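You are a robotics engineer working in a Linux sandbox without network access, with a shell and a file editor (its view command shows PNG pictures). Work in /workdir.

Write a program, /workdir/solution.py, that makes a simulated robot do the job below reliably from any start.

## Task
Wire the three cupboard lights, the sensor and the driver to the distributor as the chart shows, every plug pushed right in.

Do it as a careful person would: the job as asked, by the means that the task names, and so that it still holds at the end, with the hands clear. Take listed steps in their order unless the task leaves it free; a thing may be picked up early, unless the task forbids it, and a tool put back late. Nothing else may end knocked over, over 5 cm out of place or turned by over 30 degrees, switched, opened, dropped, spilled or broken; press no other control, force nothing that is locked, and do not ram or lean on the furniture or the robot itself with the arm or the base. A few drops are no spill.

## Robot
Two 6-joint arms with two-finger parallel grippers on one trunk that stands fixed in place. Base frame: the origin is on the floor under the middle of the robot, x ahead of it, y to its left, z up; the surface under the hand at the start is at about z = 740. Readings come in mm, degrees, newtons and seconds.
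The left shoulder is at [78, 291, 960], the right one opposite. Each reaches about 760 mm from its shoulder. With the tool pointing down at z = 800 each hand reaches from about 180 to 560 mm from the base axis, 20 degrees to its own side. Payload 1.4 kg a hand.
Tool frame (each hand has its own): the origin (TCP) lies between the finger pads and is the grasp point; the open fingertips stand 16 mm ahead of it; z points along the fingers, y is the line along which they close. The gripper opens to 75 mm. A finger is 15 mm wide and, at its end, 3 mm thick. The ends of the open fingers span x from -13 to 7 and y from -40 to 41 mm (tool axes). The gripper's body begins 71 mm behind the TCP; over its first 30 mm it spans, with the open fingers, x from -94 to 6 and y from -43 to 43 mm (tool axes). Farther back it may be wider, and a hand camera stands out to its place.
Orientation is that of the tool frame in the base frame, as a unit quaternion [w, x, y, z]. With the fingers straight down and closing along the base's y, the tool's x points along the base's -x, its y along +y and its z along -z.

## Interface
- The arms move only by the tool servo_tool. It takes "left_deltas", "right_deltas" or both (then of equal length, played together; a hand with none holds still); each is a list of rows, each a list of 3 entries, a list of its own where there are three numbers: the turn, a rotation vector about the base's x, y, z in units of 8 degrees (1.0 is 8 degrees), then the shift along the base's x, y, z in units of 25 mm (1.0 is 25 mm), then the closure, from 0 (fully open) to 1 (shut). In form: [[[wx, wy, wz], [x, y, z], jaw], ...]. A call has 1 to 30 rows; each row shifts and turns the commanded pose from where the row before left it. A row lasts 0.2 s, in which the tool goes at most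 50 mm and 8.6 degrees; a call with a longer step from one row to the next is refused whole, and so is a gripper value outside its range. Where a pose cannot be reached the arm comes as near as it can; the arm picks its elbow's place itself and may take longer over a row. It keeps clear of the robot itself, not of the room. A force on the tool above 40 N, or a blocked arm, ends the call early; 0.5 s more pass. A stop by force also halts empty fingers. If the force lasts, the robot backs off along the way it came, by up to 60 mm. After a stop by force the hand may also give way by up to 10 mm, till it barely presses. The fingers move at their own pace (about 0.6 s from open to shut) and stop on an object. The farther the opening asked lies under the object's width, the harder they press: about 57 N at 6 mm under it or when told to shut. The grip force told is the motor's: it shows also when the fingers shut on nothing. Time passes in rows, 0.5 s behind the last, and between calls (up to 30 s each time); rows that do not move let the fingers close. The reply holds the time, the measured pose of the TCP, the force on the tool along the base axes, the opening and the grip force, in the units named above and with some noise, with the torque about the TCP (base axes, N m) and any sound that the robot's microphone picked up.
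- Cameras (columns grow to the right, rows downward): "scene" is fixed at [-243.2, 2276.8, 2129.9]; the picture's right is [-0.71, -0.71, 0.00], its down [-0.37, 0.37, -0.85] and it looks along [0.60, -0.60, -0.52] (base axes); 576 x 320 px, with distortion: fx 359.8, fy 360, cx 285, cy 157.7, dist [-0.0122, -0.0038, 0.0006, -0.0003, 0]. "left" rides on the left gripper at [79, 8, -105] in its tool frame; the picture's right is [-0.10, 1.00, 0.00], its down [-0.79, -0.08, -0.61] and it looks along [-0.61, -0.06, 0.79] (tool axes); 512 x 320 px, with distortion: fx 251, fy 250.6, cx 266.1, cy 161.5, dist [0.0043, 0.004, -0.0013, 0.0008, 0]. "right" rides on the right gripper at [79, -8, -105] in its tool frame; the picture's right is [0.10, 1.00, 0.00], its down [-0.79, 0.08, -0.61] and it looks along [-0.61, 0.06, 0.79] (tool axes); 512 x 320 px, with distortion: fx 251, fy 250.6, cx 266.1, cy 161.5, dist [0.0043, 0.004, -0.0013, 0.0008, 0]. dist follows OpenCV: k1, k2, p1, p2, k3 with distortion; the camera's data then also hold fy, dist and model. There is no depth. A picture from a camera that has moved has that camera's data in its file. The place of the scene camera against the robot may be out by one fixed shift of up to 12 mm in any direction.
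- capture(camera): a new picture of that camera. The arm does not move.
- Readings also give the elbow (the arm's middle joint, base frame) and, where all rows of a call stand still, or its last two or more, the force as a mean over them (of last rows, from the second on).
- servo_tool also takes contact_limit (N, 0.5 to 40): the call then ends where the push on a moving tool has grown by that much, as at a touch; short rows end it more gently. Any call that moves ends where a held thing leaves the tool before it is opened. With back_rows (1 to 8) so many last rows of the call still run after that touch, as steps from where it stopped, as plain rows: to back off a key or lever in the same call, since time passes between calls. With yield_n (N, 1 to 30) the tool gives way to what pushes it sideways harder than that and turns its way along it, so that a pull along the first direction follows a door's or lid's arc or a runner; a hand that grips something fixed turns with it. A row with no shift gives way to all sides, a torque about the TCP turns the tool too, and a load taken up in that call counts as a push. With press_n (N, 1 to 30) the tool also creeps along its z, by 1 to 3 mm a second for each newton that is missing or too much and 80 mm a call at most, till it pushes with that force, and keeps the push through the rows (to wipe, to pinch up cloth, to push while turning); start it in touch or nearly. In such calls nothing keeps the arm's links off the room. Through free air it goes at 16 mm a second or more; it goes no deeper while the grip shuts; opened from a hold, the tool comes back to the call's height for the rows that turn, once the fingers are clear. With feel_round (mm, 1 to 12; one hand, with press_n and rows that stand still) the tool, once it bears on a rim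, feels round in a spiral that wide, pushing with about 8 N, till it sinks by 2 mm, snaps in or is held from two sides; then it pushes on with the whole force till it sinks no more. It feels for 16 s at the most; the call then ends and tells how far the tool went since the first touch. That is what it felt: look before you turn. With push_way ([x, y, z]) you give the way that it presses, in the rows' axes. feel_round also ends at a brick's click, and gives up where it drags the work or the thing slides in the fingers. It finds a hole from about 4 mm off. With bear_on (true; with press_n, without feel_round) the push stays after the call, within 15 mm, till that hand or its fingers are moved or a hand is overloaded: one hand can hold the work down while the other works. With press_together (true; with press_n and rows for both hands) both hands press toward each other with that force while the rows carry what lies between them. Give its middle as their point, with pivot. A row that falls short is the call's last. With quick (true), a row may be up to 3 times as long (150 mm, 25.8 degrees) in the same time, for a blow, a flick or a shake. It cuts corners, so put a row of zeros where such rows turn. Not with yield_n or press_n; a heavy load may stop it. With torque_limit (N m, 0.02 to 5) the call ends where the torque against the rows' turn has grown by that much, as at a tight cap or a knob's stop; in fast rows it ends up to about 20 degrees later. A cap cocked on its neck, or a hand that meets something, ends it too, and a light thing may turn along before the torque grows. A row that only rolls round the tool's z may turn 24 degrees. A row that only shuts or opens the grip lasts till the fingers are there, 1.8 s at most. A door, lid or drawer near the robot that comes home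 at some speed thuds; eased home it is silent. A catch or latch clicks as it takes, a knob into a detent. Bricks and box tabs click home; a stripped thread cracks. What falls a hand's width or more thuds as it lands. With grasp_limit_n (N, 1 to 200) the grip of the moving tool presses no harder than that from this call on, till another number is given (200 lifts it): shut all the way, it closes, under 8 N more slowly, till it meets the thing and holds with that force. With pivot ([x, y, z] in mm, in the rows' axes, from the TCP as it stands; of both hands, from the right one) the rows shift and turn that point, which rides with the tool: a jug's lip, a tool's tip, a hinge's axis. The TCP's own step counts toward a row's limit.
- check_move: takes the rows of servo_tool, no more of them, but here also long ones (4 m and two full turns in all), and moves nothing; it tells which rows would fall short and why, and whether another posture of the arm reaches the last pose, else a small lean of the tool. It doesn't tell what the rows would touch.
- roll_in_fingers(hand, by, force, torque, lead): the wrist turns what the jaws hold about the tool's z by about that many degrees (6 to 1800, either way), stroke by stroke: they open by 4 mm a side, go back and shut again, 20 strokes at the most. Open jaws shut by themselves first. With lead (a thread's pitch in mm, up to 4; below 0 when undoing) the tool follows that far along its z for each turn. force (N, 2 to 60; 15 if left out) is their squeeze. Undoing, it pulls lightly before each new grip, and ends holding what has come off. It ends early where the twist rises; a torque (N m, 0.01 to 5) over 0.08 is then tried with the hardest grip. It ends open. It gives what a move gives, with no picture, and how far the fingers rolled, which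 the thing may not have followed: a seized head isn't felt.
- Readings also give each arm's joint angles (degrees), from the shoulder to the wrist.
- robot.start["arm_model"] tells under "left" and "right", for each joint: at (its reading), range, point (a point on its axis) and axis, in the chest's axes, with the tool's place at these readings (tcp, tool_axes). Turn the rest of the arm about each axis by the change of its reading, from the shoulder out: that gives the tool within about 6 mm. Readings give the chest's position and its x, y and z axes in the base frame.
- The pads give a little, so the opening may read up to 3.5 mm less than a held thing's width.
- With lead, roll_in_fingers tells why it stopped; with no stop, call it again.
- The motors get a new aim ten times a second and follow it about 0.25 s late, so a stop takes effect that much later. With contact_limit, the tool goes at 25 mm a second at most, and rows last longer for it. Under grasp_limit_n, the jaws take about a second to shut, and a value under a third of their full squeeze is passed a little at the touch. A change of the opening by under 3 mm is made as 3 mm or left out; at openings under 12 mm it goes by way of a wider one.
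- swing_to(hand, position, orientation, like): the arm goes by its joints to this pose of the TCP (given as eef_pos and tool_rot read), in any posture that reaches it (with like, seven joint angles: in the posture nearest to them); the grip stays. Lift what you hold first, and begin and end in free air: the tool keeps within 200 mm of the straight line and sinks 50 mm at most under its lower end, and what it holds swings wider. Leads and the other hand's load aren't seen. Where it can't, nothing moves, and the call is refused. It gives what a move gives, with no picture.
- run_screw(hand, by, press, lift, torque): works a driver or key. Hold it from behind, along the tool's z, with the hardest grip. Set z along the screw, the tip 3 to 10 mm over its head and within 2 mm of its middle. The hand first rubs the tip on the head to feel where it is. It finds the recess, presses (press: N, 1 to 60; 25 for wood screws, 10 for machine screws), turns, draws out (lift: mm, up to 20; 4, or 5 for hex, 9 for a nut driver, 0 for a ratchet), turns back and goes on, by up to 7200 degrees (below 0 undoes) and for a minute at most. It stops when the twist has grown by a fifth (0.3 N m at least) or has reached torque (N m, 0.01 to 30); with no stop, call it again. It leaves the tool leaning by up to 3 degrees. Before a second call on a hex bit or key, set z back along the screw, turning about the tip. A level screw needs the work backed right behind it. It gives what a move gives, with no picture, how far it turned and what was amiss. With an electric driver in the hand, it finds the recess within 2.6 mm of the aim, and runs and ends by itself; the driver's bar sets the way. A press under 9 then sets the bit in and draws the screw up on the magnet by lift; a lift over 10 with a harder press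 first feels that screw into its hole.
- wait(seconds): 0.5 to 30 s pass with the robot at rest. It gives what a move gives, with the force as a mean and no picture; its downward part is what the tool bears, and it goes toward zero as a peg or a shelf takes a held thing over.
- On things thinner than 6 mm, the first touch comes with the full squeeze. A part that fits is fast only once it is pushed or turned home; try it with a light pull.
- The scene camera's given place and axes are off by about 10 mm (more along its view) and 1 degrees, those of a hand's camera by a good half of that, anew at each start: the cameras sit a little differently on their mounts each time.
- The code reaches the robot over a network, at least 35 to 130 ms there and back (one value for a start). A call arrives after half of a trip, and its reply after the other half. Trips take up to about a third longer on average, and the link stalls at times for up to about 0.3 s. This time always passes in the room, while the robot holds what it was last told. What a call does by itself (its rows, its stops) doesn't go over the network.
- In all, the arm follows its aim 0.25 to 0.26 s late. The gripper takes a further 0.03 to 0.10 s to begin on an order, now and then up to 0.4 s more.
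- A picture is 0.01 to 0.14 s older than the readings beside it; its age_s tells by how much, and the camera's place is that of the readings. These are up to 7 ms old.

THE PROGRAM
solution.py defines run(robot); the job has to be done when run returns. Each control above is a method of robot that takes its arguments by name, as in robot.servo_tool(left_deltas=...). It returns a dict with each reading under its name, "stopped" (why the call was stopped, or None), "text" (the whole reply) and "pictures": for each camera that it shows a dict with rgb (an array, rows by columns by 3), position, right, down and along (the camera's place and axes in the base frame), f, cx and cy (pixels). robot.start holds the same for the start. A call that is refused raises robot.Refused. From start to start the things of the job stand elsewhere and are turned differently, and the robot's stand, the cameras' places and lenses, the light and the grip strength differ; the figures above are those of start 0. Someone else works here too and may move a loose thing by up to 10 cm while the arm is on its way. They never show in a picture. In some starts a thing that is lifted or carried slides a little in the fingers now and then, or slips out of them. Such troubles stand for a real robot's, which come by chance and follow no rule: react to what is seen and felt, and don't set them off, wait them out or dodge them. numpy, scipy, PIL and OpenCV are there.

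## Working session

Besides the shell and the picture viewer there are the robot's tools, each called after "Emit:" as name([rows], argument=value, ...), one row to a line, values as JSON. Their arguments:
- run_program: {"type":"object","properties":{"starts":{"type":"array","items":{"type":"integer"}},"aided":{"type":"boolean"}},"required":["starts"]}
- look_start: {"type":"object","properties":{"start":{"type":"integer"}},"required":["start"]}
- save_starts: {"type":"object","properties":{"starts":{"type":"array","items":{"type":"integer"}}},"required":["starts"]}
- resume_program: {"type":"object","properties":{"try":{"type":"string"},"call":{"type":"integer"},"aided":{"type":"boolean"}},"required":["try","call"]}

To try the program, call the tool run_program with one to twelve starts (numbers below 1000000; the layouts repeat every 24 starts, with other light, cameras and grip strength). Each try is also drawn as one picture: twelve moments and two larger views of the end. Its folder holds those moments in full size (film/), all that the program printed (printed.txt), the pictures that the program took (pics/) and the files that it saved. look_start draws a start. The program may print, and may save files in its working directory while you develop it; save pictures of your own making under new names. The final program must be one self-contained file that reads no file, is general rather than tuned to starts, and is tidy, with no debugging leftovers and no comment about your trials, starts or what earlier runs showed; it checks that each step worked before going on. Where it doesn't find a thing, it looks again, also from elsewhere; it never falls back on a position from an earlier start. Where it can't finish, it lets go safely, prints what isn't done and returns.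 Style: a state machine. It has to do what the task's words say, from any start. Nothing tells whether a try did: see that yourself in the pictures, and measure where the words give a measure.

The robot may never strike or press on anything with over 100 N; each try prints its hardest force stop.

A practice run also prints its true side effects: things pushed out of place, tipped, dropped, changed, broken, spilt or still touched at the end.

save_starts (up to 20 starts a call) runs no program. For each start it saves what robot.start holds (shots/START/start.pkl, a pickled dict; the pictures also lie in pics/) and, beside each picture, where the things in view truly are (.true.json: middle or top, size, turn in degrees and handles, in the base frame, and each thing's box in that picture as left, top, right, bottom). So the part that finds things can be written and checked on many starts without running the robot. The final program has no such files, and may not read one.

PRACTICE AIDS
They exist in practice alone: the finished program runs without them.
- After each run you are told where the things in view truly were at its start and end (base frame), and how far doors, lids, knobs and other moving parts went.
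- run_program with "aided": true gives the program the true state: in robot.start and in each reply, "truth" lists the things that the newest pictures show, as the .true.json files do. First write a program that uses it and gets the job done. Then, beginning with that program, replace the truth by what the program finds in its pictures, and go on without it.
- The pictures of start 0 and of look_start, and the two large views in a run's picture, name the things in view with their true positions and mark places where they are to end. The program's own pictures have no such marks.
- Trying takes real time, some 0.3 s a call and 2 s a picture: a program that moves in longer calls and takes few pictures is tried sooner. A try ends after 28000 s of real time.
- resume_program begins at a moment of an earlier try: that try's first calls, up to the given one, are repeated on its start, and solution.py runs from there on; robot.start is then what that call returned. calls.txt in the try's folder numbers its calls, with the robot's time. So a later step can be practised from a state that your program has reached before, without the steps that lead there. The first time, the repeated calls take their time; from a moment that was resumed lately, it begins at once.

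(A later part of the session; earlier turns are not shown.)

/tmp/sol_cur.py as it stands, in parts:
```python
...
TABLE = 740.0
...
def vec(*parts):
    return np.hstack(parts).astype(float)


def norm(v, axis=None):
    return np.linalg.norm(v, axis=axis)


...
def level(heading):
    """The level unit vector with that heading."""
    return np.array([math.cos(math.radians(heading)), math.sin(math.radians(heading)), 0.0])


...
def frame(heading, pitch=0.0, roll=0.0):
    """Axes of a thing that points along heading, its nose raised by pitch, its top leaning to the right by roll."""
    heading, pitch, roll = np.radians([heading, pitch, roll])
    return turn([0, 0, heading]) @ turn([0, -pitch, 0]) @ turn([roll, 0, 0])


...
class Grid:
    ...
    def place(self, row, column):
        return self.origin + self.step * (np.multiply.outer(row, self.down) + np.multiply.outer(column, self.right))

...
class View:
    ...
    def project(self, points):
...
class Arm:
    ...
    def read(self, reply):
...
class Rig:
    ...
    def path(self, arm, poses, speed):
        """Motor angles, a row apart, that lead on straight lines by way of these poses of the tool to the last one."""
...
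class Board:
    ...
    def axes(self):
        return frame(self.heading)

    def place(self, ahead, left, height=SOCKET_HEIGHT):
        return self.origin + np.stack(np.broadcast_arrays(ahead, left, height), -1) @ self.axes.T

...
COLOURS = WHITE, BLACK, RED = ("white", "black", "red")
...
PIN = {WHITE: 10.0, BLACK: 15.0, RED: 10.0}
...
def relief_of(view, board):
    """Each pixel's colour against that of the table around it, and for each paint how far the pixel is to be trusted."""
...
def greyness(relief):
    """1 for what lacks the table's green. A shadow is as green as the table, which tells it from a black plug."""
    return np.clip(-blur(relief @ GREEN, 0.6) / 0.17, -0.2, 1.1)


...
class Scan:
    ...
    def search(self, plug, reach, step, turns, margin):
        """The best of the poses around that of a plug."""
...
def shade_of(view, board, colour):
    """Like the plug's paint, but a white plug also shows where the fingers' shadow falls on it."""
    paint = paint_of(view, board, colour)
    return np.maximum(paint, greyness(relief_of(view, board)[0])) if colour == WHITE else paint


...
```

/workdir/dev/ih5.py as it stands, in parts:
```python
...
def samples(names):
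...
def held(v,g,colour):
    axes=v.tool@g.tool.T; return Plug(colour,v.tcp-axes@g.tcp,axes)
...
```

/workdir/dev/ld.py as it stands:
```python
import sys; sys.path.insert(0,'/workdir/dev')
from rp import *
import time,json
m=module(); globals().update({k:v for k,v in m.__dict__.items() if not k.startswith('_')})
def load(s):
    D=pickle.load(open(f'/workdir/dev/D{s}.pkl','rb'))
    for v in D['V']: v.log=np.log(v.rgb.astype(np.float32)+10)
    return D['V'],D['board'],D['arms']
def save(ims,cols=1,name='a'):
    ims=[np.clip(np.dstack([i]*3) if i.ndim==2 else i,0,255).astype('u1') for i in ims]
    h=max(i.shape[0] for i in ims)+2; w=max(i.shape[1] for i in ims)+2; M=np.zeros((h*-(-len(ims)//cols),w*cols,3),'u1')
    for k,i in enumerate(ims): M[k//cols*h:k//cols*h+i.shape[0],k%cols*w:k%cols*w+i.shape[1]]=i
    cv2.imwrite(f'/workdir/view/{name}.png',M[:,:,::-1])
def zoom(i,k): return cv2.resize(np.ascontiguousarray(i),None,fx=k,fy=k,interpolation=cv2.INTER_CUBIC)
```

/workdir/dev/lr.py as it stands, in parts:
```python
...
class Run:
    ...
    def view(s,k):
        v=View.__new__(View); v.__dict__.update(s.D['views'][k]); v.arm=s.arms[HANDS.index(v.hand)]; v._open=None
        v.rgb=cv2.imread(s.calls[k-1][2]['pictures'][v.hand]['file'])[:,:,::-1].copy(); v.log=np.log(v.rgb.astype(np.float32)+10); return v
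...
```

Emit:
run_program(starts=[144,145,146,148,154,157,158,160,161,164,165,167], aided=true)

```text
start 144: the program ran to its end; ended at 1239 s after 689 calls; force stops 0; side effects: none; picture: runs/030_start144/film.png
truly, at the start (base frame, mm): white lead middle [280.0, 91.0, 742.0]; white plug middle [305.0, 326.0, 746.0], turned -90.0 degrees; white plug middle [257.0, -144.0, 746.0], turned 74.0 degrees; white lead middle [370.0, 23.0, 742.0]; white plug middle [360.0, 259.0, 746.0], turned -43.0 degrees; white plug middle [378.0, -213.0, 746.0], turned 49.0 degrees; white lead middle [387.0, 132.0, 742.0]; white plug middle [361.0, 367.0, 746.0], turned -106.0 degrees; white plug middle [412.0, -103.0, 746.0], turned 77.0 degrees; black lead middle [470.0, 166.0, 743.0]; black plug middle [469.0, 319.0, 746.0], turned -112.0 degrees; black plug middle [469.0, 12.0, 746.0], turned 101.0 degrees; red lead middle [401.0, -192.0, 747.0]; red plug middle [294.0, -222.0, 746.0], turned -170.0 degrees
truly, at the end (base frame, mm): white lead middle [348.0, -106.0, 753.0]; white plug middle [468.0, -20.0, 771.0], turned 179.0 degrees; white plug middle [468.0, -195.0, 771.0], turned -15.0 degrees; white lead middle [417.0, 164.0, 754.0]; white plug middle [468.0, 325.0, 771.0], turned -72.0 degrees; white plug middle [468.0, 12.0, 771.0], turned -14.0 degrees; white lead middle [410.0, 149.0, 751.0]; white plug middle [468.0, 241.0, 771.0], turned -8.0 degrees; white plug middle [468.0, 75.0, 771.0], turned 144.0 degrees; black lead middle [389.0, 149.0, 757.0]; black plug middle [470.0, 167.0, 771.0], turned -143.0 degrees; black plug middle [470.0, 108.0, 771.0], turned -24.0 degrees; red lead middle [406.0, -97.0, 755.0]; red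 plug middle [468.0, -52.0, 770.0], turned 25.0 degrees; blue rag middle [38.0, -629.0, 843.0], its own corners [[142.0, -509.0, 843.0], [-75.0, -523.0, 844.0], [-63.0, -742.0, 843.0], [155.0, -729.0, 844.0]], 100% lying open
Done: all nine plugs are in.

start 145: the program did not end by itself; ended at 327 s after 194 calls; force stops 0; side effects: light white b is still touched; picture: runs/030_start145/film.png
truly, at the start (base frame, mm): white lead middle [304.0, 142.0, 742.0]; white plug middle [313.0, 377.0, 746.0], turned -88.0 degrees; white plug middle [304.0, -93.0, 746.0], turned 80.0 degrees; white lead middle [297.0, 76.0, 743.0]; white plug middle [355.0, 299.0, 746.0], turned -122.0 degrees; white plug middle [266.0, -149.0, 746.0], turned 58.0 degrees; white lead middle [411.0, 117.0, 742.0]; white plug middle [441.0, 352.0, 746.0], turned -110.0 degrees; white plug middle [379.0, -117.0, 746.0], turned 61.0 degrees; black lead middle [419.0, 73.0, 744.0]; black plug middle [402.0, 224.0, 746.0], turned -88.0 degrees; black plug middle [424.0, -79.0, 746.0], turned 136.0 degrees; red lead middle [410.0, -192.0, 747.0]; red plug middle [305.0, -226.0, 746.0], turned 56.0 degrees; wiring chart middle [735.0, 306.0, 872.0], turned -84.0 degrees
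truly, at the end (base frame, mm): white lead middle [335.0, 171.0, 746.0]; white plug middle [464.0, 12.0, 770.0], turned 4.0 degrees; white lead middle [311.0, 69.0, 743.0]; white plug middle [262.0, -160.0, 746.0], turned 76.0 degrees; white lead middle [444.0, 197.0, 748.0]; white plug middle [468.0, 76.0, 771.0], turned 10.0 degrees; black lead middle [325.0, 206.0, 747.0]; black plug middle [379.0, 110.0, 747.0], turned 164.0 degrees; red lead middle [410.0, -192.0, 747.0]; red plug middle [305.0, -226.0, 746.0], turned 56.0 degrees; blue rag middle [38.0, -629.0, 843.0], its own corners [[142.0, -509.0, 843.0], [-75.0, -523.0, 844.0], [-63.0, -742.0, 843.0], [155.0, -729.0, 844.0]], 100% lying open; manifold leaflet middle [709.0, -160.0, 873.0], turned 90.0 degrees; wiring chart middle [735.0, 306.0, 872.0], turned -84.0 degrees

start 146: the program ran to its end; ended at 1651 s after 912 calls; force stops 0; side effects: none; picture: runs/030_start146/film.png
truly, at the start (base frame, mm): white lead middle [349.0, 94.0, 742.0]; white plug middle [393.0, 324.0, 746.0], turned -95.0 degrees; white plug middle [307.0, -138.0, 746.0], turned 74.0 degrees; white lead middle [364.0, 30.0, 743.0]; white plug middle [342.0, 264.0, 746.0], turned -79.0 degrees; white plug middle [360.0, -204.0, 746.0], turned 56.0 degrees; white lead middle [416.0, 101.0, 742.0]; white plug middle [458.0, 333.0, 746.0], turned -138.0 degrees; white plug middle [373.0, -132.0, 746.0], turned 86.0 degrees; black lead middle [441.0, 27.0, 744.0]; black plug middle [390.0, 170.0, 747.0], turned -65.0 degrees; black plug middle [471.0, -124.0, 746.0], turned -180.0 degrees; red lead middle [434.0, -286.0, 747.0]; red plug middle [350.0, -299.0, 746.0], turned 65.0 degrees;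 manifold leaflet middle [709.0, -260.0, 873.0], turned 90.0 degrees
truly, at the end (base frame, mm): white lead middle [372.0, 69.0, 751.0]; white plug middle [468.0, 225.0, 771.0], turned 24.0 degrees; white plug middle [468.0, -88.0, 771.0], turned 27.0 degrees; white lead middle [434.0, -162.0, 756.0]; white plug middle [468.0, -120.0, 771.0], turned -87.0 degrees; white plug middle [468.0, -295.0, 771.0], turned 23.0 degrees; white lead middle [423.0, 95.0, 753.0]; white plug middle [468.0, 141.0, 770.0], turned 20.0 degrees; white plug middle [468.0, -24.0, 771.0], turned 28.0 degrees; black lead middle [440.0, 41.0, 757.0]; black plug middle [468.0, 147.0, 747.0], turned -123.0 degrees; black plug middle [469.0, 8.0, 771.0], turned 90.0 degrees; red lead middle [448.0, -281.0, 766.0]; red plug middle [377.0, -292.0, 750.0], turned -30.0 degrees; blue rag middle [38.0, -729.0, 843.0], its own corners [[142.0, -609.0, 843.0], [-75.0, -623.0, 844.0], [-63.0, -842.0, 843.0], [155.0, -829.0, 844.0]], 100% lying open
Could not pick up the plug: something lies under the fingers.
Could not plug it in: the plug does not go home.
Could not pick up the plug: something lies under the fingers.
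Could not choose the next plug: no hand can take the black plug.
Could not choose the next plug: no hand can take the black plug.
Could not choose the next plug: no hand can take the black plug.
Could not choose the next plug: no hand can take the black plug.
Could not choose the next plug: no hand can take the black plug.
Could not choose the next plug: no hand can take the black plug.
Could not choose the next plug: no hand can take the black plug.
Could not choose the next plug: no hand can take the black plug.
Could not look closely at the plug: no hand can take the black plug.
Could not choose the next plug: no hand can take the black plug.
Not done: these plugs are not right in: black, red.

start 148: the program ran to its end; ended at 1515 s after 832 calls; force stops 1, the hardest at 62 N; side effects: none; picture: runs/030_start148/film.png
truly, at the start (base frame, mm): white lead middle [325.0, 50.0, 742.0]; white plug middle [318.0, 287.0, 746.0], turned -82.0 degrees; white plug middle [333.0, -186.0, 746.0], turned 81.0 degrees; white lead middle [455.0, 22.0, 742.0]; white plug middle [399.0, 251.0, 746.0], turned -91.0 degrees; white plug middle [507.0, -207.0, 746.0], turned 92.0 degrees; white lead middle [488.0, -18.0, 743.0]; white plug middle [511.0, 217.0, 746.0], turned -141.0 degrees; white plug middle [446.0, -249.0, 746.0], turned 157.0 degrees; black lead middle [484.0, -7.0, 744.0]; black plug middle [460.0, 141.0, 746.0], turned 20.0 degrees; black plug middle [453.0, -154.0, 746.0], turned 56.0 degrees; red lead middle [465.0, -236.0, 747.0]; red plug middle [367.0, -247.0, 746.0], turned 75.0 degrees; blue rag middle [88.0, -679.0, 843.0], its own corners [[192.0, -559.0, 843.0], [-25.0, -573.0, 844.0], [-13.0, -792.0, 843.0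], [205.0, -779.0, 844.0]], 100% lying open
truly, at the end (base frame, mm): white lead middle [398.0, -154.0, 753.0]; white plug middle [518.0, -70.0, 771.0], turned 58.0 degrees; white plug middle [518.0, -245.0, 771.0], turned -1.0 degrees; white lead middle [467.0, 100.0, 750.0]; white plug middle [518.0, 275.0, 771.0], turned -89.0 degrees; white plug middle [518.0, -39.0, 771.0], turned -85.0 degrees; white lead middle [476.0, 75.0, 751.0]; white plug middle [517.0, 191.0, 770.0], turned 65.0 degrees; white plug middle [518.0, 26.0, 771.0], turned -99.0 degrees; black lead middle [437.0, 82.0, 756.0]; black plug middle [520.0, 117.0, 771.0], turned 148.0 degrees; black plug middle [520.0, 58.0, 771.0], turned 79.0 degrees; red lead middle [496.0, -85.0, 763.0]; red plug middle [518.0, -102.0, 771.0], turned 144.0 degrees; blue rag middle [88.0, -679.0, 843.0], its own corners [[192.0, -559.0, 843.0], [-25.0, -573.0, 844.0], [-13.0, -792.0, 843.0], [205.0, -779.0, 844.0]], 100% lying open
Could not look closely at the plug: no hand can take the black plug.
Could not look closely at the plug: no hand can take the black plug.
Could not lay the plug down: a lead holds the left hand back.
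Could not pick up the plug: something lies under the fingers.
Done: all nine plugs are in.

start 154: the program ran to its end; ended at 1134 s after 640 calls; force stops 0; side effects: none; picture: runs/030_start154/film.png
truly, at the start (base frame, mm): white lead middle [291.0, 89.0, 742.0]; white plug middle [302.0, 325.0, 746.0], turned -86.0 degrees; white plug middle [282.0, -147.0, 746.0], turned 77.0 degrees; white lead middle [337.0, 51.0, 742.0]; white plug middle [351.0, 287.0, 746.0], turned -102.0 degrees; white plug middle [325.0, -185.0, 746.0], turned 67.0 degrees; white lead middle [460.0, 168.0, 742.0]; white plug middle [446.0, 403.0, 746.0], turned -109.0 degrees; white plug middle [473.0, -68.0, 746.0], turned 77.0 degrees; black lead middle [457.0, 40.0, 744.0]; black plug middle [471.0, 193.0, 747.0], turned -93.0 degrees; black plug middle [438.0, -113.0, 746.0], turned 173.0 degrees; red lead middle [425.0, -253.0, 747.0]; red plug middle [338.0, -296.0, 746.0], turned 16.0 degrees
truly, at the end (base frame, mm): white lead middle [348.0, -160.0, 752.0]; white plug middle [468.0, -70.0, 771.0], turned 16.0 degrees; white plug middle [468.0, -245.0, 771.0], turned -13.0 degrees; white lead middle [372.0, 118.0, 752.0]; white plug middle [468.0, -38.0, 771.0], turned 41.0 degrees; white lead middle [389.0, 124.0, 754.0]; white plug middle [468.0, 191.0, 771.0], turned 68.0 degrees; white plug middle [468.0, 26.0, 771.0], turned -46.0 degrees; black lead middle [387.0, 91.0, 760.0]; black plug middle [470.0, 117.0, 771.0], turned 164.0 degrees; black plug middle [470.0, 58.0, 771.0], turned 33.0 degrees; red lead middle [405.0, -143.0, 758.0]; red plug middle [468.0, -102.0, 771.0], turned -119.0 degrees; blue rag middle [38.0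, -679.0, 843.0], its own corners [[142.0, -559.0, 843.0], [-75.0, -573.0, 844.0], [-63.0, -792.0, 843.0], [155.0, -779.0, 844.0]], 100% lying open
Done: all nine plugs are in.

start 157: the program ran to its end; ended at 1277 s after 691 calls; force stops 0; side effects: none; picture: runs/030_start157/film.png
truly, at the start (base frame, mm): white lead middle [280.0, 129.0, 742.0]; white plug middle [276.0, -107.0, 746.0], turned 78.0 degrees; white lead middle [396.0, 188.0, 742.0]; white plug middle [455.0, 417.0, 746.0], turned -125.0 degrees; white plug middle [339.0, -41.0, 746.0], turned 48.0 degrees; white lead middle [464.0, 39.0, 742.0]; white plug middle [467.0, 275.0, 746.0], turned -109.0 degrees; white plug middle [457.0, -197.0, 746.0], turned 70.0 degrees; black lead middle [448.0, 130.0, 743.0]; black plug middle [445.0, 283.0, 746.0], turned -114.0 degrees; black plug middle [454.0, -24.0, 746.0], turned 108.0 degrees; red lead middle [417.0, -201.0, 747.0]; red plug middle [324.0, -241.0, 746.0], turned 15.0 degrees; wiring chart middle [708.0, 300.0, 872.0], turned -92.0 degrees
truly, at the end (base frame, mm): white lead middle [348.0, -106.0, 753.0]; white plug middle [468.0, -20.0, 771.0], turned 89.0 degrees; white plug middle [468.0, -195.0, 771.0], turned -126.0 degrees; white lead middle [376.0, 178.0, 752.0]; white plug middle [467.0, 12.0, 771.0], turned 100.0 degrees; white lead middle [449.0, 83.0, 754.0]; white plug middle [468.0, 76.0, 771.0], turned -77.0 degrees; black lead middle [387.0, 143.0, 757.0]; black plug middle [470.0, 167.0, 771.0], turned 164.0 degrees; black plug middle [470.0, 108.0, 771.0], turned -21.0 degrees; red lead middle [462.0, -67.0, 759.0]; red plug middle [468.0, -52.0, 771.0], turned -134.0 degrees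; blue rag middle [38.0, -629.0, 843.0], its own corners [[142.0, -509.0, 843.0], [-75.0, -523.0, 844.0], [-63.0, -742.0, 843.0], [155.0, -729.0, 844.0]], 100% lying open
Could not pick up the plug: something lies under the fingers.
Done: all nine plugs are in.

start 158: the program ran to its end; ended at 1244 s after 683 calls; force stops 1, the hardest at 43 N; side effects: none; picture: runs/030_start158/film.png
truly, at the start (base frame, mm): white lead middle [353.0, 39.0, 742.0]; white plug middle [306.0, 270.0, 746.0], turned -69.0 degrees; white plug middle [401.0, -193.0, 746.0], turned 89.0 degrees; white lead middle [417.0, 160.0, 743.0]; white plug middle [469.0, 390.0, 746.0], turned -93.0 degrees; white plug middle [350.0, -65.0, 747.0], turned 69.0 degrees; white lead middle [371.0, 128.0, 742.0]; white plug middle [339.0, 361.0, 746.0], turned -107.0 degrees; white plug middle [406.0, -105.0, 746.0], turned 88.0 degrees; black lead middle [440.0, 82.0, 744.0]; black plug middle [391.0, 227.0, 747.0], turned -69.0 degrees; black plug middle [470.0, -68.0, 746.0], turned -158.0 degrees; red lead middle [418.0, -189.0, 747.0]; red plug middle [321.0, -207.0, 746.0], turned 75.0 degrees
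truly, at the end (base frame, mm): white lead middle [360.0, -97.0, 760.0]; white plug middle [467.0, -20.0, 770.0], turned -70.0 degrees; white plug middle [468.0, -195.0, 771.0], turned 91.0 degrees; white lead middle [412.0, 166.0, 752.0]; white plug middle [468.0, 241.0, 771.0], turned 22.0 degrees; white plug middle [468.0, 76.0, 771.0], turned -100.0 degrees; white lead middle [396.0, 173.0, 751.0]; white plug middle [468.0, 325.0, 771.0], turned 162.0 degrees; white plug middle [468.0, 12.0, 771.0], turned -93.0 degrees; black lead middle [387.0, 143.0, 759.0]; black plug middle [470.0, 167.0, 771.0], turned -178.0 degrees; black plug middle [470.0, 108.0, 771.0], turned 4.0 degrees; red lead middle [404.0, -87.0, 756.0]; red plug middle [468.0, -52.0, 771.0], turned -122.0 degrees; blue rag middle [38.0, -629.0, 843.0], its own corners [[142.0, -509.0, 843.0], [-75.0, -523.0, 844.0], [-63.0, -742.0, 843.0], [155.0, -729.0, 844.0]], 100% lying open
Could not find the loose plugs: the left arm was stopped: stopped in row 9 (left hand): the force on the tool passed its limit at 43 N (the readings are from after the stop); the commanded pose is now the measured one.
Done: all nine plugs are in.

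start 160: the program ran to its end; ended at 1533 s after 842 calls; force stops 0; side effects: none; picture: runs/030_start160/film.png
truly, at the start (base frame, mm): white lead middle [282.0, 125.0, 742.0]; white plug middle [270.0, 360.0, 746.0], turned -81.0 degrees; white plug middle [296.0, -111.0, 746.0], turned 83.0 degrees; white lead middle [472.0, 194.0, 742.0]; white plug middle [476.0, 431.0, 746.0], turned -100.0 degrees; white plug middle [468.0, -42.0, 746.0], turned 65.0 degrees; white lead middle [419.0, 74.0, 742.0]; white plug middle [373.0, 303.0, 746.0], turned -84.0 degrees; white plug middle [466.0, -156.0, 746.0], turned 79.0 degrees; black lead middle [395.0, 162.0, 744.0]; black plug middle [412.0, 314.0, 746.0], turned -48.0 degrees; black plug middle [376.0, 10.0, 746.0], turned 45.0 degrees; red lead middle [431.0, -188.0, 747.0]; red plug middle [348.0, -200.0, 746.0], turned 67.0 degrees
truly, at the end (base frame, mm): white lead middle [348.0, -104.0, 754.0]; white plug middle [468.0, -20.0, 771.0], turned -153.0 degrees; white plug middle [468.0, -195.0, 771.0], turned -86.0 degrees; white lead middle [411.0, 159.0, 767.0]; white plug middle [468.0, 240.0, 771.0], turned 165.0 degrees; white plug middle [468.0, 76.0, 771.0], turned -22.0 degrees; white lead middle [392.0, 145.0, 753.0]; white plug middle [468.0, 325.0, 771.0], turned 29.0 degrees; white plug middle [468.0, 12.0, 771.0], turned -140.0 degrees; black lead middle [389.0, 145.0, 757.0]; black plug middle [470.0, 167.0, 771.0], turned -160.0 degrees; black plug middle [470.0, 108.0, 771.0], turned -69.0 degrees; red lead middle [435.0, -44.0, 761.0]; red plug middle [468.0, -52.0, 771.0], turned -163.0 degrees; blue rag middle [38.0, -629.0, 843.0], its own corners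 [[142.0, -509.0, 843.0], [-75.0, -523.0, 844.0], [-63.0, -742.0, 843.0], [155.0, -729.0, 844.0]], 100% lying open
Could not plug it in: the plug does not go home.
Done: all nine plugs are in.

start 161: the program ran to its end; ended at 1238 s after 694 calls; force stops 0; side effects: none; picture: runs/030_start161/film.png
truly, at the start (base frame, mm): white lead middle [371.0, 158.0, 743.0]; white plug middle [426.0, 388.0, 746.0], turned -68.0 degrees; white plug middle [304.0, -68.0, 746.0], turned 18.0 degrees; white lead middle [328.0, 100.0, 742.0]; white plug middle [325.0, 336.0, 746.0], turned -102.0 degrees; white plug middle [336.0, -135.0, 746.0], turned 66.0 degrees; white lead middle [312.0, 53.0, 744.0]; white plug middle [264.0, 283.0, 746.0], turned -101.0 degrees; white plug middle [379.0, -172.0, 746.0], turned -144.0 degrees; black lead middle [445.0, 73.0, 743.0]; black plug middle [420.0, 224.0, 746.0], turned -103.0 degrees; black plug middle [468.0, -79.0, 746.0], turned 110.0 degrees; red lead middle [415.0, -199.0, 747.0]; red plug middle [318.0, -240.0, 746.0], turned 24.0 degrees; manifold leaflet middle [709.0, -160.0, 873.0], turned 90.0 degrees
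truly, at the end (base frame, mm): white lead middle [353.0, 161.0, 750.0]; white plug middle [468.0, 241.0, 771.0], turned 31.0 degrees; white plug middle [468.0, 76.0, 771.0], turned -2.0 degrees; white lead middle [371.0, 173.0, 754.0]; white plug middle [468.0, 325.0, 771.0], turned -61.0 degrees; white plug middle [468.0, 12.0, 771.0], turned 4.0 degrees; white lead middle [419.0, -43.0, 756.0]; white plug middle [468.0, -20.0, 771.0], turned 147.0 degrees; white plug middle [468.0, -195.0, 771.0], turned 177.0 degrees; black lead middle [393.0, 152.0, 756.0]; black plug middle [470.0, 167.0, 771.0], turned 137.0 degrees; black plug middle [470.0, 108.0, 771.0], turned 72.0 degrees; red lead middle [405.0, -94.0, 757.0]; red plug middle [468.0, -52.0, 771.0], turned 41.0 degrees; blue rag middle [38.0, -629.0, 843.0], its own corners [[143.0, -509.0, 843.0], [-75.0, -523.0, 844.0], [-62.0, -742.0, 843.0], [155.0, -729.0, 844.0]], 100% lying open
Could not pick up the plug: the fingers did not close on the plug alone.
Done: all nine plugs are in.

start 164: the program ran to its end; ended at 1665 s after 932 calls; force stops 0; side effects: none; picture: runs/030_start164/film.png
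truly, at the start (base frame, mm): white lead middle [331.0, 200.0, 742.0]; white plug middle [336.0, 436.0, 746.0], turned -76.0 degrees; white plug middle [332.0, -36.0, 746.0], turned 78.0 degrees; white lead middle [400.0, 99.0, 743.0]; white plug middle [349.0, 328.0, 746.0], turned -65.0 degrees; white plug middle [468.0, -125.0, 746.0], turned 47.0 degrees; white lead middle [440.0, 130.0, 742.0]; white plug middle [466.0, 363.0, 746.0], turned -109.0 degrees; white plug middle [406.0, -101.0, 746.0], turned 57.0 degrees; black lead middle [465.0, 117.0, 743.0]; black plug middle [467.0, 271.0, 746.0], turned -113.0 degrees; black plug middle [460.0, -36.0, 746.0], turned 98.0 degrees; red lead middle [414.0, -187.0, 747.0]; red plug middle [319.0, -194.0, 746.0], turned 66.0 degrees; manifold leaflet middle [709.0, -160.0, 873.0], turned 90.0 degrees
truly, at the end (base frame, mm): white lead middle [348.0, -105.0, 753.0]; white plug middle [468.0, -20.0, 771.0], turned 22.0 degrees; white plug middle [468.0, -195.0, 771.0], turned -115.0 degrees; white lead middle [392.0, 155.0, 753.0]; white plug middle [468.0, 12.0, 771.0], turned 89.0 degrees; white lead middle [428.0, 141.0, 752.0]; white plug middle [468.0, 76.0, 771.0], turned 83.0 degrees; black lead middle [387.0, 139.0, 757.0]; black plug middle [470.0, 167.0, 771.0], turned 150.0 degrees; black plug middle [470.0, 108.0, 771.0], turned 46.0 degrees; red lead middle [464.0, -54.0, 775.0]; red plug middle [466.0, -52.0, 772.0], turned -90.0 degrees; blue rag middle [38.0, -629.0, 843.0], its own corners [[142.0, -509.0, 843.0], [-75.0, -523.0, 844.0], [-63.0, -742.0, 843.0], [155.0, -729.0, 844.0]], 100% lying open
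Could not pick up the plug: something lies under the fingers.
Could not pick up the plug: something lies under the fingers.
Could not see how the plug sits in the fingers: a lead holds the left hand back.
Could not let go and get clear: a lead holds the left hand back.
Could not see how the plug sits in the fingers: a lead holds the right hand back.
Could not plug it in: the plug does not go home.
Could not pick up the plug: something lies under the fingers.
Done: all nine plugs are in.

start 165: the program ran to its end; ended at 1152 s after 655 calls; force stops 0; side effects: none; picture: runs/030_start165/film.png
truly, at the start (base frame, mm): white lead middle [279.0, 136.0, 742.0]; white plug middle [301.0, 371.0, 746.0], turned -89.0 degrees; white plug middle [258.0, -99.0, 746.0], turned 74.0 degrees; white lead middle [319.0, 99.0, 742.0]; white plug middle [334.0, 335.0, 746.0], turned -102.0 degrees; white plug middle [305.0, -136.0, 746.0], turned 67.0 degrees; white lead middle [380.0, 45.0, 742.0]; white plug middle [381.0, 281.0, 746.0], turned -111.0 degrees; white plug middle [378.0, -192.0, 746.0], turned 72.0 degrees; black lead middle [442.0, 25.0, 743.0]; black plug middle [414.0, 176.0, 746.0], turned -102.0 degrees; black plug middle [467.0, -126.0, 746.0], turned 111.0 degrees; red lead middle [429.0, -204.0, 747.0]; red plug middle [344.0, -252.0, 746.0], turned 27.0 degrees; manifold leaflet middle [709.0, -160.0, 873.0], turned 90.0 degrees
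truly, at the end (base frame, mm): white lead middle [349.0, -112.0, 753.0]; white plug middle [468.0, -20.0, 771.0], turned 80.0 degrees; white plug middle [468.0, -195.0, 771.0], turned -155.0 degrees; white lead middle [372.0, 169.0, 752.0]; white plug middle [468.0, 325.0, 771.0], turned 7.0 degrees; white plug middle [468.0, 12.0, 771.0], turned 40.0 degrees; white lead middle [429.0, 118.0, 752.0]; white plug middle [468.0, 241.0, 771.0], turned 37.0 degrees; white plug middle [468.0, 76.0, 771.0], turned 64.0 degrees; black lead middle [387.0, 142.0, 758.0]; black plug middle [470.0, 167.0, 771.0], turned -176.0 degrees; black plug middle [470.0, 108.0, 771.0], turned 77.0 degrees; red lead middle [408.0, -91.0, 760.0]; red plug middle [468.0, -52.0, 771.0], turned -41.0 degrees; blue rag middle [38.0, -629.0, 843.0], its own corners [[142.0, -509.0, 843.0], [-75.0, -523.0, 844.0], [-63.0, -742.0, 843.0], [155.0, -729.0, 844.0]], 100% lying open
Done: all nine plugs are in.

start 167: the program ran to its end; ended at 1240 s after 703 calls; force stops 0; side effects: none; picture: runs/030_start167/film.png
truly, at the start (base frame, mm): white lead middle [311.0, 148.0, 742.0]; white plug middle [314.0, 384.0, 746.0], turned -85.0 degrees; white plug middle [310.0, -88.0, 746.0], turned 79.0 degrees; white lead middle [449.0, 140.0, 742.0]; white plug middle [432.0, 375.0, 746.0], turned -95.0 degrees; white plug middle [466.0, -96.0, 746.0], turned 70.0 degrees; white lead middle [421.0, 58.0, 742.0]; white plug middle [389.0, 292.0, 746.0], turned -104.0 degrees; white plug middle [452.0, -176.0, 746.0], turned 89.0 degrees; black lead middle [430.0, 98.0, 744.0]; black plug middle [430.0, 251.0, 746.0], turned 176.0 degrees; black plug middle [403.0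, -52.0, 746.0], turned 83.0 degrees; red lead middle [399.0, -190.0, 747.0]; red plug middle [290.0, -220.0, 746.0], turned 119.0 degrees
truly, at the end (base frame, mm): white lead middle [384.0, -99.0, 755.0]; white plug middle [468.0, -20.0, 771.0], turned 64.0 degrees; white plug middle [468.0, -195.0, 771.0], turned -48.0 degrees; white lead middle [433.0, 163.0, 753.0]; white plug middle [468.0, 76.0, 771.0], turned 167.0 degrees; white lead middle [415.0, 147.0, 749.0]; white plug middle [468.0, 11.0, 771.0], turned -53.0 degrees; black lead middle [390.0, 145.0, 757.0]; black plug middle [470.0, 167.0, 771.0], turned 129.0 degrees; black plug middle [470.0, 108.0, 771.0], turned 70.0 degrees; red lead middle [445.0, -48.0, 761.0]; red plug middle [468.0, -52.0, 770.0], turned -90.0 degrees; blue rag middle [38.0, -629.0, 843.0], its own corners [[142.0, -509.0, 843.0], [-75.0, -523.0, 844.0], [-63.0, -742.0, 843.0], [155.0, -729.0, 844.0]], 100% lying open
Done: all nine plugs are in.
```

```bash
cd /workdir
ls runs/030_start145; cat runs/030_start145/printed.txt; tail -5 runs/030_start145/calls.txt | cut -c1-200; free -m; dmesg 2>/dev/null | tail -3; grep -h " cpu " runs/030_*/log.txt
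```

```text
calls.txt
film
film.png
pics
printed.txt
solution.py
190 317.4 s servo_tool
191 319.1 s servo_tool
192 320.3 s servo_tool
193 323.3 s servo_tool
194 327.4 s servo_tool
               total        used        free      shared  buff/cache   available
Mem:            3984         327        3721          13         119        3657
Swap:              0           0           0
[689 1239s] cpu 74.721170164
[912 1651s] cpu 105.343959123
[832 1515s] cpu 108.744900172
[640 1134s] cpu 71.675888791
[691 1277s] cpu 81.366203155
[683 1244s] cpu 91.579557092
[842 1533s] cpu 80.383899897
[694 1238s] cpu 82.325921864
[932 1665s] cpu 91.496967659
[655 1152s] cpu 76.699976707
[703 1240s] cpu 79.078579557
```

```bash
cd /workdir; for d in runs/030_start*; do [ -f $d/log.txt ] && echo "$(basename $d): $(grep -E 'TROUBLE|limit at' $d/log.txt | sed -E 's/^\[([0-9]+) [0-9]+s\] +(TROUBLE )?/\1:/' | cut -c1-60 | tr '\n' ';')"; done; python3 dev/pu.py 030 | cut -c1-210
```

```text
030_start144: 
030_start146: 541:PICK something lies under the fingers;641:INSERT the plug does not go home;726:PICK something lies under the fingers;745:CHOOSE no hand can take the black plug;763:CHOOSE no hand can take the black plug;781:CHOOSE no hand can take the black plug;799:CHOOSE no hand can take the black plug;817:CHOOSE no hand can take the black plug;835:CHOOSE no hand can take the black plug;853:CHOOSE no hand can take the black plug;871:CHOOSE no hand can take the black plug;892:INSPECT no hand can take the black plug;910:CHOOSE no hand can take the black plug;
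030_start148: 584:INSPECT no hand can take the black plug;607:INSPECT no hand can take the black plug;642:LAY a lead holds the left hand back;643:stopped: stopped in row 1 (left hand): the force on the ;679:PICK something lies under the fingers;
030_start154: 
030_start157: 324:PICK something lies under the fingers;
030_start158: 311:stopped: stopped in row 9 (left hand): the force on the ;311:SCAN the left arm was stopped: stopped in row 9 (left ha;
030_start160: 563:INSERT the plug does not go home;
030_start161: 505:PICK the fingers did not close on the plug alone;
030_start164: 185:PICK something lies under the fingers;215:PICK something lies under the fingers;252:GAUGE a lead holds the left hand back;256:RECOVER a lead holds the left hand back;305:GAUGE a lead holds the right hand back;733:INSERT the plug does not go home;814:PICK something lies under the fingers;
030_start165: 
030_start167: 
146 black 80.0 left @591 p3.0 r7.75 f0.65/0.65 g12.2 [0.0,0.8](0.0,0) 0:7.9,-1,1 4:8.5,-1,-0 7:8.5,-1,0 10:8.8,-2,0 13:8.8,-2,0 16:8.6,-2,1 16:8.7,-2,1 19:8.2,-2,1 22:-3.9,-2,10 
146 black 80.0 left @620 p-24.0 r6.25 f0.02/0.35 g11.9 [0.0,3.8](0.0,0) 0:2.4,-0,-1 4:3.2,-1,-1 7:3.5,-1,-1 10:4.1,-1,-1 13:4.1,-1,-1 16:4.1,-1,-1 16:3.8,-1,-1 19:0.5,-1,2 22:-3.0,-1,4 
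160 white 297.0 left @506 p-18.0 r6.25 f0.21/0.54 g12.0 [0.0,0.8](0.0,0) 0:8.1,0,-1 4:6.8,0,-1 7:7.0,0,-1 10:7.2,1,0 13:7.0,2,-0 16:6.0,1,-2 16:5.1,-0,-3 19:2.8,-0,-5 !blk 22:11.7,-1,-12 
160 white 297.0 left @536 p-13.0 r0.75 f0.13/0.55 g12.0 [0.0,3.8](0.0,0) 0:2.3,0,-1 4:2.3,0,-1 7:2.4,-0,-1 10:2.5,0,-1 13:2.4,1,-1 16:2.3,0,-1 16:2.4,0,-0 19:1.9,1,-1 !blk 22:12.2,-1,-3 !blk 
160 black 139.0 left @730 p-15.0 r4.5 f0.41/1.03 g12.0 [0.0,0.8](0.0,0) 0:14.3,1,-3 4:14.2,2,-4 7:14.7,1,-5 10:10.8,1,-7 
160 black 139.0 left @747 p-8.0 r7.0 f0.41/1.12 g12.0 [0.0,3.8](0.0,0) 0:12.2,1,-6 4:11.6,0,-6 7:12.0,0,-6 10:10.7,1,-6 13:9.9,1,-6 16:6.4,1,-3 16:2.3,0,-2 19:-2.9,1,-1 SNAP
164 black 139.0 left @701 p-6.0 r3.0 f0.64/1.12 g11.8 [0.0,0.8](0.0,0) 0:18.3,1,-3 4:18.1,2,-8 
164 black 139.0 left @718 p-2.0 r4.75 f0.56/1.05 g11.8 [0.0,3.8](0.0,0) 0:16.9,1,-5 4:16.4,1,-6 7:16.8,1,-6 10:15.8,1,-8 
164 red -80.0 left @848 p0.0 r-1.5 f0.48/1.46 g11.8 [0.0,0.8](0.0,0) 0:5.7,0,-1 4:3.7,1,-2 7:2.9,1,-1 10:1.6,2,-1 13:-0.4,2,-1 16:-1.4,2,-1 16:-1.2,2,-1 19:-1.4,2,-1 22:-1.5,2,-1 
164 red -80.0 left @881 p-3.0 r-2.0 f0.94/1.93 g12.0 [0.0,3.8](0.0,0) 0:6.4,-0,-1 4:3.8,1,-5 7:2.8,2,-5 10:0.4,2,-4 13:-1.0,2,-5 16:-1.5,3,-5 16:-1.6,3,-5 19:-1.8,3,-4 22:-1.9,2,-4 SNAP
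[(('black', 1, False), 3), (('black', 1, True), 20), (('black', 2, False), 2), (('black', 2, True), 1), (('red', 1, False), 1), (('red', 1, True), 9), (('red', 2, True), 1), (('white', 1, False), 1), (('white',
[(10, 22), (13, 35), (16, 36), (19, 2), (22, 1), (25, 1)]
```

```bash
cd /workdir; cat > /tmp/a.py <<'E'
exec(open('/workdir/dev/lr.py').read())
R=Run('030_start144')
for l in R.log:
    if '] in hand' in l:
        k=int(l[1:].split()[0]); c=R.calls[k-1][2]; print(l[:60]); v=R.view(k)
        T=[t for t in c['truth'] if 'plug' in t['name']]; t=min(T,key=lambda t:norm(vec(t['centre'])-v.tcp)); print('  ',t, v.tcp.round(1))
E
python3 /tmp/a.py | head -12
```

```text
[148 243s] in hand 0.0 1.75 0.45 0.93 12.0 | -11.52455867644
   {'name': 'white plug', 'centre': [378.0, 86.0, 787.0], 'size': [13.0, 13.0, 46.0], 'yaw': -180.0, 'tilt': 72, 'foot_top_z': [774.0, 800.0]} [358.6  81.7 802.7]
[196 324s] in hand -1.0 1.25 0.38 0.96 12.0 | -10.9281630955
   {'name': 'white plug', 'centre': [379.0, 23.0, 793.0], 'size': [13.0, 13.0, 46.0], 'yaw': -179.0, 'tilt': 63, 'foot_top_z': [777.0, 809.0]} [360.9  18.4 809.2]
[245 414s] in hand 0.0 0.0 0.48 1.03 12.0 | -9.7602041330600
   {'name': 'white plug', 'centre': [373.0, -29.0, 784.0], 'size': [13.0, 13.0, 46.0], 'yaw': -180.0, 'tilt': 72, 'foot_top_z': [771.0, 798.0]} [356.9 -33.3 799.5]
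[343 597s] in hand -3.0 2.25 0.33 0.67 12.0 | -9.37656112206
   {'name': 'white plug', 'centre': [374.0, -183.0, 784.0], 'size': [13.0, 13.0, 46.0], 'yaw': 178.0, 'tilt': 80, 'foot_top_z': [773.0, 794.0]} [ 353.5 -188.1  799.1]
[449 805s] in hand -1.0 0.0 0.42 0.9 12.0 | -10.393760038518
   {'name': 'white plug', 'centre': [374.0, 229.0, 787.0], 'size': [13.0, 13.0, 46.0], 'yaw': -178.0, 'tilt': 72, 'foot_top_z': [774.0, 801.0]} [359.5 225.4 802.5]
[503 898s] in hand -1.0 0.0 0.4 0.87 12.0 | -10.523160210072
   {'name': 'white plug', 'centre': [375.0, 313.0, 789.0], 'size': [13.0, 13.0, 46.0], 'yaw': -177.0, 'tilt': 72, 'foot_top_z': [776.0, 803.0]} [361.  310.3 804.7]
```

```bash
cd /workdir; cat > dev/ih7.py <<'E'
"""ih7.py : in-hand samples -> inhand.pkl (with the truth where a run was aided)"""
exec(open('/workdir/dev/ih5.py').read().split("if __name__")[0])
import glob
names=sorted(os.path.basename(os.path.dirname(d)) for p in ('025','028','03[0-9]') for d in glob.glob(f'/workdir/runs/{p}_start*/log.txt'))
S=[]; gauges={}
def gauge_of(R):
    """rigid map from the program's frame to the true one, from close looks at lying plugs"""
    A=[];B=[]
    for l in R.log:
        g=re.search(r'^\[(\d+).*\] plan (\w+) \[ *([-\d.]+) +([-\d.]+) *\] (-?\d+)',l)
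        if g and 'truth' in R.calls[int(g[1])-1][2] and int(g[1]) in R.D['views']:
            p=R.board.place(float(g[3]),float(g[4]),TABLE+6.5)+level(float(g[5]))*(PIN[g[2]]-10)/2
            T=[t for t in R.calls[int(g[1])-1][2]['truth'] if t['name']==g[2]+' plug']
            if T: t=min(T,key=lambda t:norm(vec(t['centre'])-p)); A.append(p); B.append(t['centre'])
    if not A: return None
    A,B=np.array(A),np.array(B); keep=np.ones(len(A),bool)
    for _ in range(4):
        a,b=A[keep,0]+1j*A[keep,1],B[keep,0]+1j*B[keep,1]; r=np.vdot(a-a.mean(),b-b.mean()); r/=abs(r); sh=b.mean()-r*a.mean()
        e=abs(r*(A[:,0]+1j*A[:,1])+sh-B[:,0]-1j*B[:,1]); keep=e<max(2.5*np.median(e),1.5)
    print(R.name,len(A),keep.sum(),np.median(e).round(2)); return r,sh
for R,k,colour,V,g,after in samples(names):
    v=V[0]; p0=held(v,g,colour); l=next(l for l in R.log if l.startswith(f'[{k} ') and 'in hand' in l).split('in hand')[1].split()
    paint=np.min([shade_of(x,R.board,colour) for x in V],0)
    u,w=map(int,v.project(p0.place(-3.0))); truth=None
    if 'truth' in R.calls[k-1][2]:
        if R.name not in gauges: gauges[R.name]=gauge_of(R)
        r,sh=gauges[R.name]; truth=[]
        for x in V:
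            q=held(x,g,colour); T=[t for t in R.calls[x.call-1][2]['truth'] if t['name']==colour+' plug']
            t=min(T,key=lambda t:norm(vec(t['centre'])-q.centre)); c=(complex(*t['centre'][:2])-sh)/r; c=vec(c.real,c.imag,t['centre'][2])
            el=np.degrees(np.arcsin(q.axes[2,0])); ax=frame(q.heading,90-t['tilt'])[:,0]
            truth.append((90-t['tilt']-el,*((c-ax*(PIN[colour]-10)/2-q.centre)@q.axes)))
        truth=np.mean(truth,0)
    S.append(dict(name=R.name,k=k,colour=colour,eye=(v.eye-p0.centre)@p0.axes,p0=(p0.centre,p0.axes),cam=(v.eye,v.axes,v.lens,v.dist),gap=v.gap,off=(u-40,w-50),
      rgb=[x.rgb[w-50:w+50,u-40:u+40].copy() for x in V],paint=paint[w-50:w+50,u-40:u+40].copy(),truth=truth,
      paints=[paints(x,R.board)[w-50:w+50,u-40:u+40].copy() for x in V],grey=[greyness(relief_of(x,R.board)[0])[w-50:w+50,u-40:u+40].copy() for x in V],
      fit=(float(l[0]),float(l[1])),ok=any('snap' in t for t in after),after=after,tcp=g.tcp,tool=g.tool))
pickle.dump(S,open('/workdir/dev/inhand.pkl','wb')); print(len(S))
for col in COLOURS:
    A=np.array([(*s['fit'],*s['truth']) for s in S if s['truth'] is not None and s['colour']==col and s['ok'] and s['gap']<15])
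    print(col,len(A),'fit pitch,rise; true pitch,along,left,up',np.median(A,0).round(2),(1.48*np.median(abs(A-np.median(A,0)),0)).round(2))
for s in S:
    if s['truth'] is not None and (not s['ok'] or abs(s['truth'][0])>4 or s['gap']>15 or abs(s['truth'][1])>2.5): print(s['name'][-3:],s['k'],s['colour'],s['gap'],s['ok'],s['fit'],s['truth'].round(1))
E
python3 dev/ih7.py
```

```text
030_start144 28 28 0.94
030_start146 32 29 1.05
030_start148 32 27 0.94
030_start154 25 22 1.51
030_start157 27 21 0.97
030_start158 26 25 1.32
030_start160 31 30 1.1
030_start161 29 29 1.27
030_start164 38 34 1.07
030_start165 26 24 1.15
030_start167 29 28 1.07
312
white 65 fit pitch,rise; true pitch,along,left,up [-1.    0.75 36.   -0.3   0.2  -0.17] [1.48 0.74 0.79 1.41 0.48 0.48]
black 21 fit pitch,rise; true pitch,along,left,up [-6.    1.5  36.14  0.46  0.16 -1.65] [1.48 1.11 0.68 1.17 0.37 0.5 ]
red 10 fit pitch,rise; true pitch,along,left,up [-5.5   1.12 35.92  0.33  0.59  0.03] [2.22 2.59 0.79 2.24 0.48 0.34]
144 148 white 12.0 True (0.0, 1.75) [36.8  0.6  0.1  0.2]
144 196 white 12.0 True (-1.0, 1.25) [53.5  1.3  0.1  0.3]
144 245 white 12.0 True (0.0, 0.0) [36.2 -1.3  0.4  0.1]
144 343 white 12.0 True (-3.0, 2.25) [20.  -0.8  0.9 -0. ]
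144 449 white 12.0 True (-1.0, 0.0) [36.  -1.   0.2 -0.3]
144 503 white 12.0 True (-1.0, 0.0) [35.8 -1.5 -0.9 -0.7]
144 553 black 12.0 True (-5.0, 1.25) [35.7  0.8  0.4 -1.8]
144 602 black 12.0 True (-10.0, 2.5) [41.   1.3  0.2 -0.9]
144 652 red 12.0 True (-6.0, 1.75) [35.8  0.7  0.3  0.1]
146 175 white 11.9 True (-3.0, 1.0) [35.3 -0.2  0.1 -0.2]
146 224 white 11.9 True (-2.0, 1.5) [49.9  0.2  0.9 -0.1]
146 273 white 11.9 True (-4.0, 1.25) [36.3  0.6  1.   0.4]
146 364 white 11.9 True (-5.0, 0.5) [35.7 -0.8  0.1 -0.7]
146 448 white 11.9 True (3.0, 0.75) [34.5  0.8 -0.   0.4]
146 500 white 11.9 True (-1.0, 0.5) [36.  -0.4 -0.3 -0.5]
146 591 black 12.2 False (3.0, 7.75) [71.5  0.1  0.3  6.9]
146 620 black 11.9 False (-24.0, 6.25) [108.4  -1.3   0.3   8. ]
146 680 black 12.2 True (-16.0, 7.0) [30.   0.9 -0.   6.6]
148 143 white 11.9 True (-3.0, 1.0) [35.5 -0.3  0.7 -0.4]
148 200 white 11.9 True (-3.0, 0.75) [31.9 -0.7  0.2 -0.3]
148 286 white 11.9 True (-2.0, -0.5) [52.7 -2.7  0.3 -0.2]
148 341 white 11.9 True (-4.0, 0.25) [36.1 -0.1  0.6 -1.1]
148 436 white 11.9 True (-5.0, 1.75) [24.2  0.3  0.1 -0.1]
148 490 white 12.2 True (1.0, 0.75) [ 4.1 -0.7  0.6 -0.5]
148 544 black 11.9 True (-4.0, 1.25) [35.7  1.6 -0.2 -2. ]
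148 727 black 12.2 True (-2.0, 0.25) [35.9 -0.4  0.2 -1.2]
148 785 red 11.9 True (-5.0, 0.5) [34.7  0.2  1.2 -0.3]
154 142 white 12.0 True (0.0, 0.25) [35.9 -0.9 -0.  -0.2]
154 191 white 12.0 True (1.0, -0.5) [37.1 -2.2 -0.5  0.4]
154 248 white 12.0 True (-1.0, 1.0) [36.1  0.2 -0.1  0.6]
154 327 white 12.0 True (1.0, 0.5) [19.8 -0.7  0.9 -1.1]
154 407 white 12.0 True (-2.0, 0.5) [35.9  0.3 -0.1 -1. ]
154 454 white 12.0 True (-1.0, 0.75) [36.  -0.3 -0.7  0. ]
154 505 black 12.0 True (-8.0, 2.25) [36.8  2.   0.1 -1.9]
154 554 black 12.0 True (-7.0, 1.5) [37.9  1.1 -0.5 -1. ]
154 602 red 12.0 True (-3.0, -0.75) [35.8 -1.1  0.3 -1.2]
157 134 white 11.9 True (-5.0, 2.5) [20.9  2.4  0.4 -1.1]
157 182 white 12.2 True (0.0, -0.25) [36.2 -1.1  1.1 -0.6]
157 232 white 11.9 True (1.0, -1.0) [35.9 -2.8  1.3 -0.2]
157 357 white 11.9 True (-4.0, 2.75) [20.3  0.7  1.8  0.4]
157 504 white 11.6 True (0.0, -1.25) [37.2 -2.4  0.3 -1. ]
157 551 black 11.9 True (-5.0, 0.75) [36.1 -0.4  0.6 -2. ]
157 602 black 11.9 True (-4.0, 0.25) [36.  -0.7  0.3 -1.7]
157 647 red 12.2 True (-8.0, 2.75) [35.9  4.2  1.  -0.1]
158 150 white 12.1 True (0.0, 0.75) [38.4 -1.9 -0.2  0.9]
158 197 white 12.1 True (2.0, 1.25) [36.3 -1.4  0.5  1. ]
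158 248 white 12.1 True (-4.0, 0.75) [ 5.  -0.3  0.2 -1.3]
158 356 white 12.1 True (-2.0, 0.25) [35.8  1.7  0.8 -0.8]
158 439 white 12.1 True (-1.0, 1.0) [36.5 -0.6 -0.4 -0.5]
158 484 white 12.1 True (1.0, -0.75) [36.6 -2.2 -1.  -0.8]
158 541 black 12.1 True (-5.0, 1.75) [36.9  2.5  0.1 -1.7]
158 592 black 12.1 True (-7.0, 1.5) [36.1  0.6  0.1 -1.5]
158 638 red 12.1 True (-4.0, 1.5) [36.   0.5  0.7  0.1]
160 189 white 12.0 True (-3.0, 2.5) [36.4  2.1  0.3 -0.2]
160 238 white 12.0 True (-3.0, 1.0) [51.8  1.6  1.  -0.5]
160 320 white 12.0 True (4.0, -0.5) [36.3 -3.5  0.4  0.1]
160 369 white 12.0 True (-3.0, 1.75) [20.   0.2  1.8 -0.7]
160 458 white 12.0 True (8.0, -0.25) [34.4 -1.4  0.1  0.4]
160 506 white 12.0 False (-18.0, 6.25) [ 4.1 -2.9 -0.2 -0.1]
160 536 white 12.0 False (-13.0, 0.75) [-14.   -5.3   0.1   1.8]
160 632 white 12.0 True (5.0, 1.0) [19.7 -1.5 -0.3  0.1]
160 684 black 12.0 True (-11.0, 2.25) [36.9  0.3  0.4 -2. ]
160 730 black 12.0 False (-15.0, 4.5) [45.4  1.1  1.1  0.2]
160 747 black 12.0 True (-8.0, 7.0) [33.2  0.5  0.9  3. ]
160 804 red 12.0 True (-6.0, 0.75) [36.8 -0.1  0.9  0. ]
161 130 white 12.2 True (0.0, 1.75) [35.7  0.6  0.3  0.2]
161 180 white 11.9 True (-1.0, 2.25) [36.9  1.2  0.2  0.1]
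161 239 white 11.9 True (0.0, 0.5) [36.1 -0.3  0.5  0.1]
161 336 white 12.2 True (4.0, 0.25) [20.6  1.   1.4  0.8]
161 412 white 11.9 True (0.0, -0.25) [35.9 -1.9  0.3 -0.4]
161 458 white 12.2 True (-1.0, 0.5) [36.  -0.7 -0.2 -0.2]
161 550 black 11.9 True (-5.0, 0.5) [35.7  0.1  0.4 -2.1]
161 602 black 11.9 True (-6.0, 1.5) [35.9  1.   0.7 -1.7]
161 652 red 12.2 True (-7.0, 4.25) [37.6  5.1  0.4  1.2]
164 135 white 12.0 True (-2.0, 1.25) [35.9  1.   0.  -0.5]
164 342 white 16.3 True (0.0, 2.5) [36.2 -0.5  0.2  2.3]
164 395 white 12.0 True (-1.0, 0.25) [36.  -1.3 -0.4  0. ]
164 477 white 12.0 True (-3.0, 0.0) [36.1 -1.4  0.3 -0.4]
164 556 white 12.0 True (-2.0, 0.5) [37.9 -0.8  0.3 -0.4]
164 603 white 12.2 True (-2.0, 0.5) [36.5  0.  -0.2 -0.5]
164 653 black 12.0 True (-6.0, 0.75) [35.8  0.2 -0.  -2.4]
164 701 black 11.8 False (-6.0, 3.0) [35.9  5.3  0.  -1.7]
164 718 black 11.8 False (-2.0, 4.75) [25.7  5.4  0.   0.1]
164 767 black 12.0 True (-7.0, 0.5) [38.1 -0.6  0.3 -1.6]
164 848 red 11.8 False (0.0, -1.5) [36.  -3.7 -0.2 -0.3]
164 881 red 12.0 True (-3.0, -2.0) [39.6 -3.8  0.2  0.1]
165 151 white 12.0 True (-1.0, 0.75) [51.7  0.7  0.3 -0.2]
165 200 white 12.0 True (-1.0, 0.5) [36.1 -0.2  0.   0.5]
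165 250 white 12.0 True (0.0, 1.0) [36.2  1.2  0.3  0.3]
165 342 white 12.0 True (0.0, 2.5) [ 4.1  0.1  0.5 -0.2]
165 418 white 12.2 True (-2.0, 1.0) [36.   0.2  0.1  0.1]
165 467 white 12.0 True (-2.0, 1.0) [36.   0.7  0.3 -0. ]
165 517 black 12.0 True (-7.0, 2.0) [36.3  3.4  0.6 -1.9]
165 567 black 12.0 True (-7.0, 0.75) [39.2 -0.8 -0.2 -0.2]
165 618 red 12.0 True (-4.0, -0.75) [35.9 -1.3  0.5 -0.3]
167 183 white 12.2 True (0.0, 0.0) [37.5 -2.2  0.   0.3]
167 228 white 12.2 True (-4.0, 3.75) [36.7  2.8  0.8  1.1]
167 338 white 12.2 True (0.0, 0.25) [35.1 -1.3  0.2  0.1]
167 383 white 12.2 True (-4.0, 2.0) [35.8  0.4  1.   0.2]
167 462 white 12.2 True (0.0, 0.25) [36.5 -1.8 -0.6  0.5]
167 513 white 12.2 True (-1.0, 0.0) [35.8 -1.2 -0.8 -0.2]
167 560 black 12.2 True (-5.0, 1.75) [36.9 -0.3 -0.2 -1.4]
167 614 black 12.2 True (-4.0, 0.75) [36.5 -0.7  0.1 -1.2]
167 668 red 12.5 True (-9.0, 3.0) [34.9  3.3  1.8  2.2]
```

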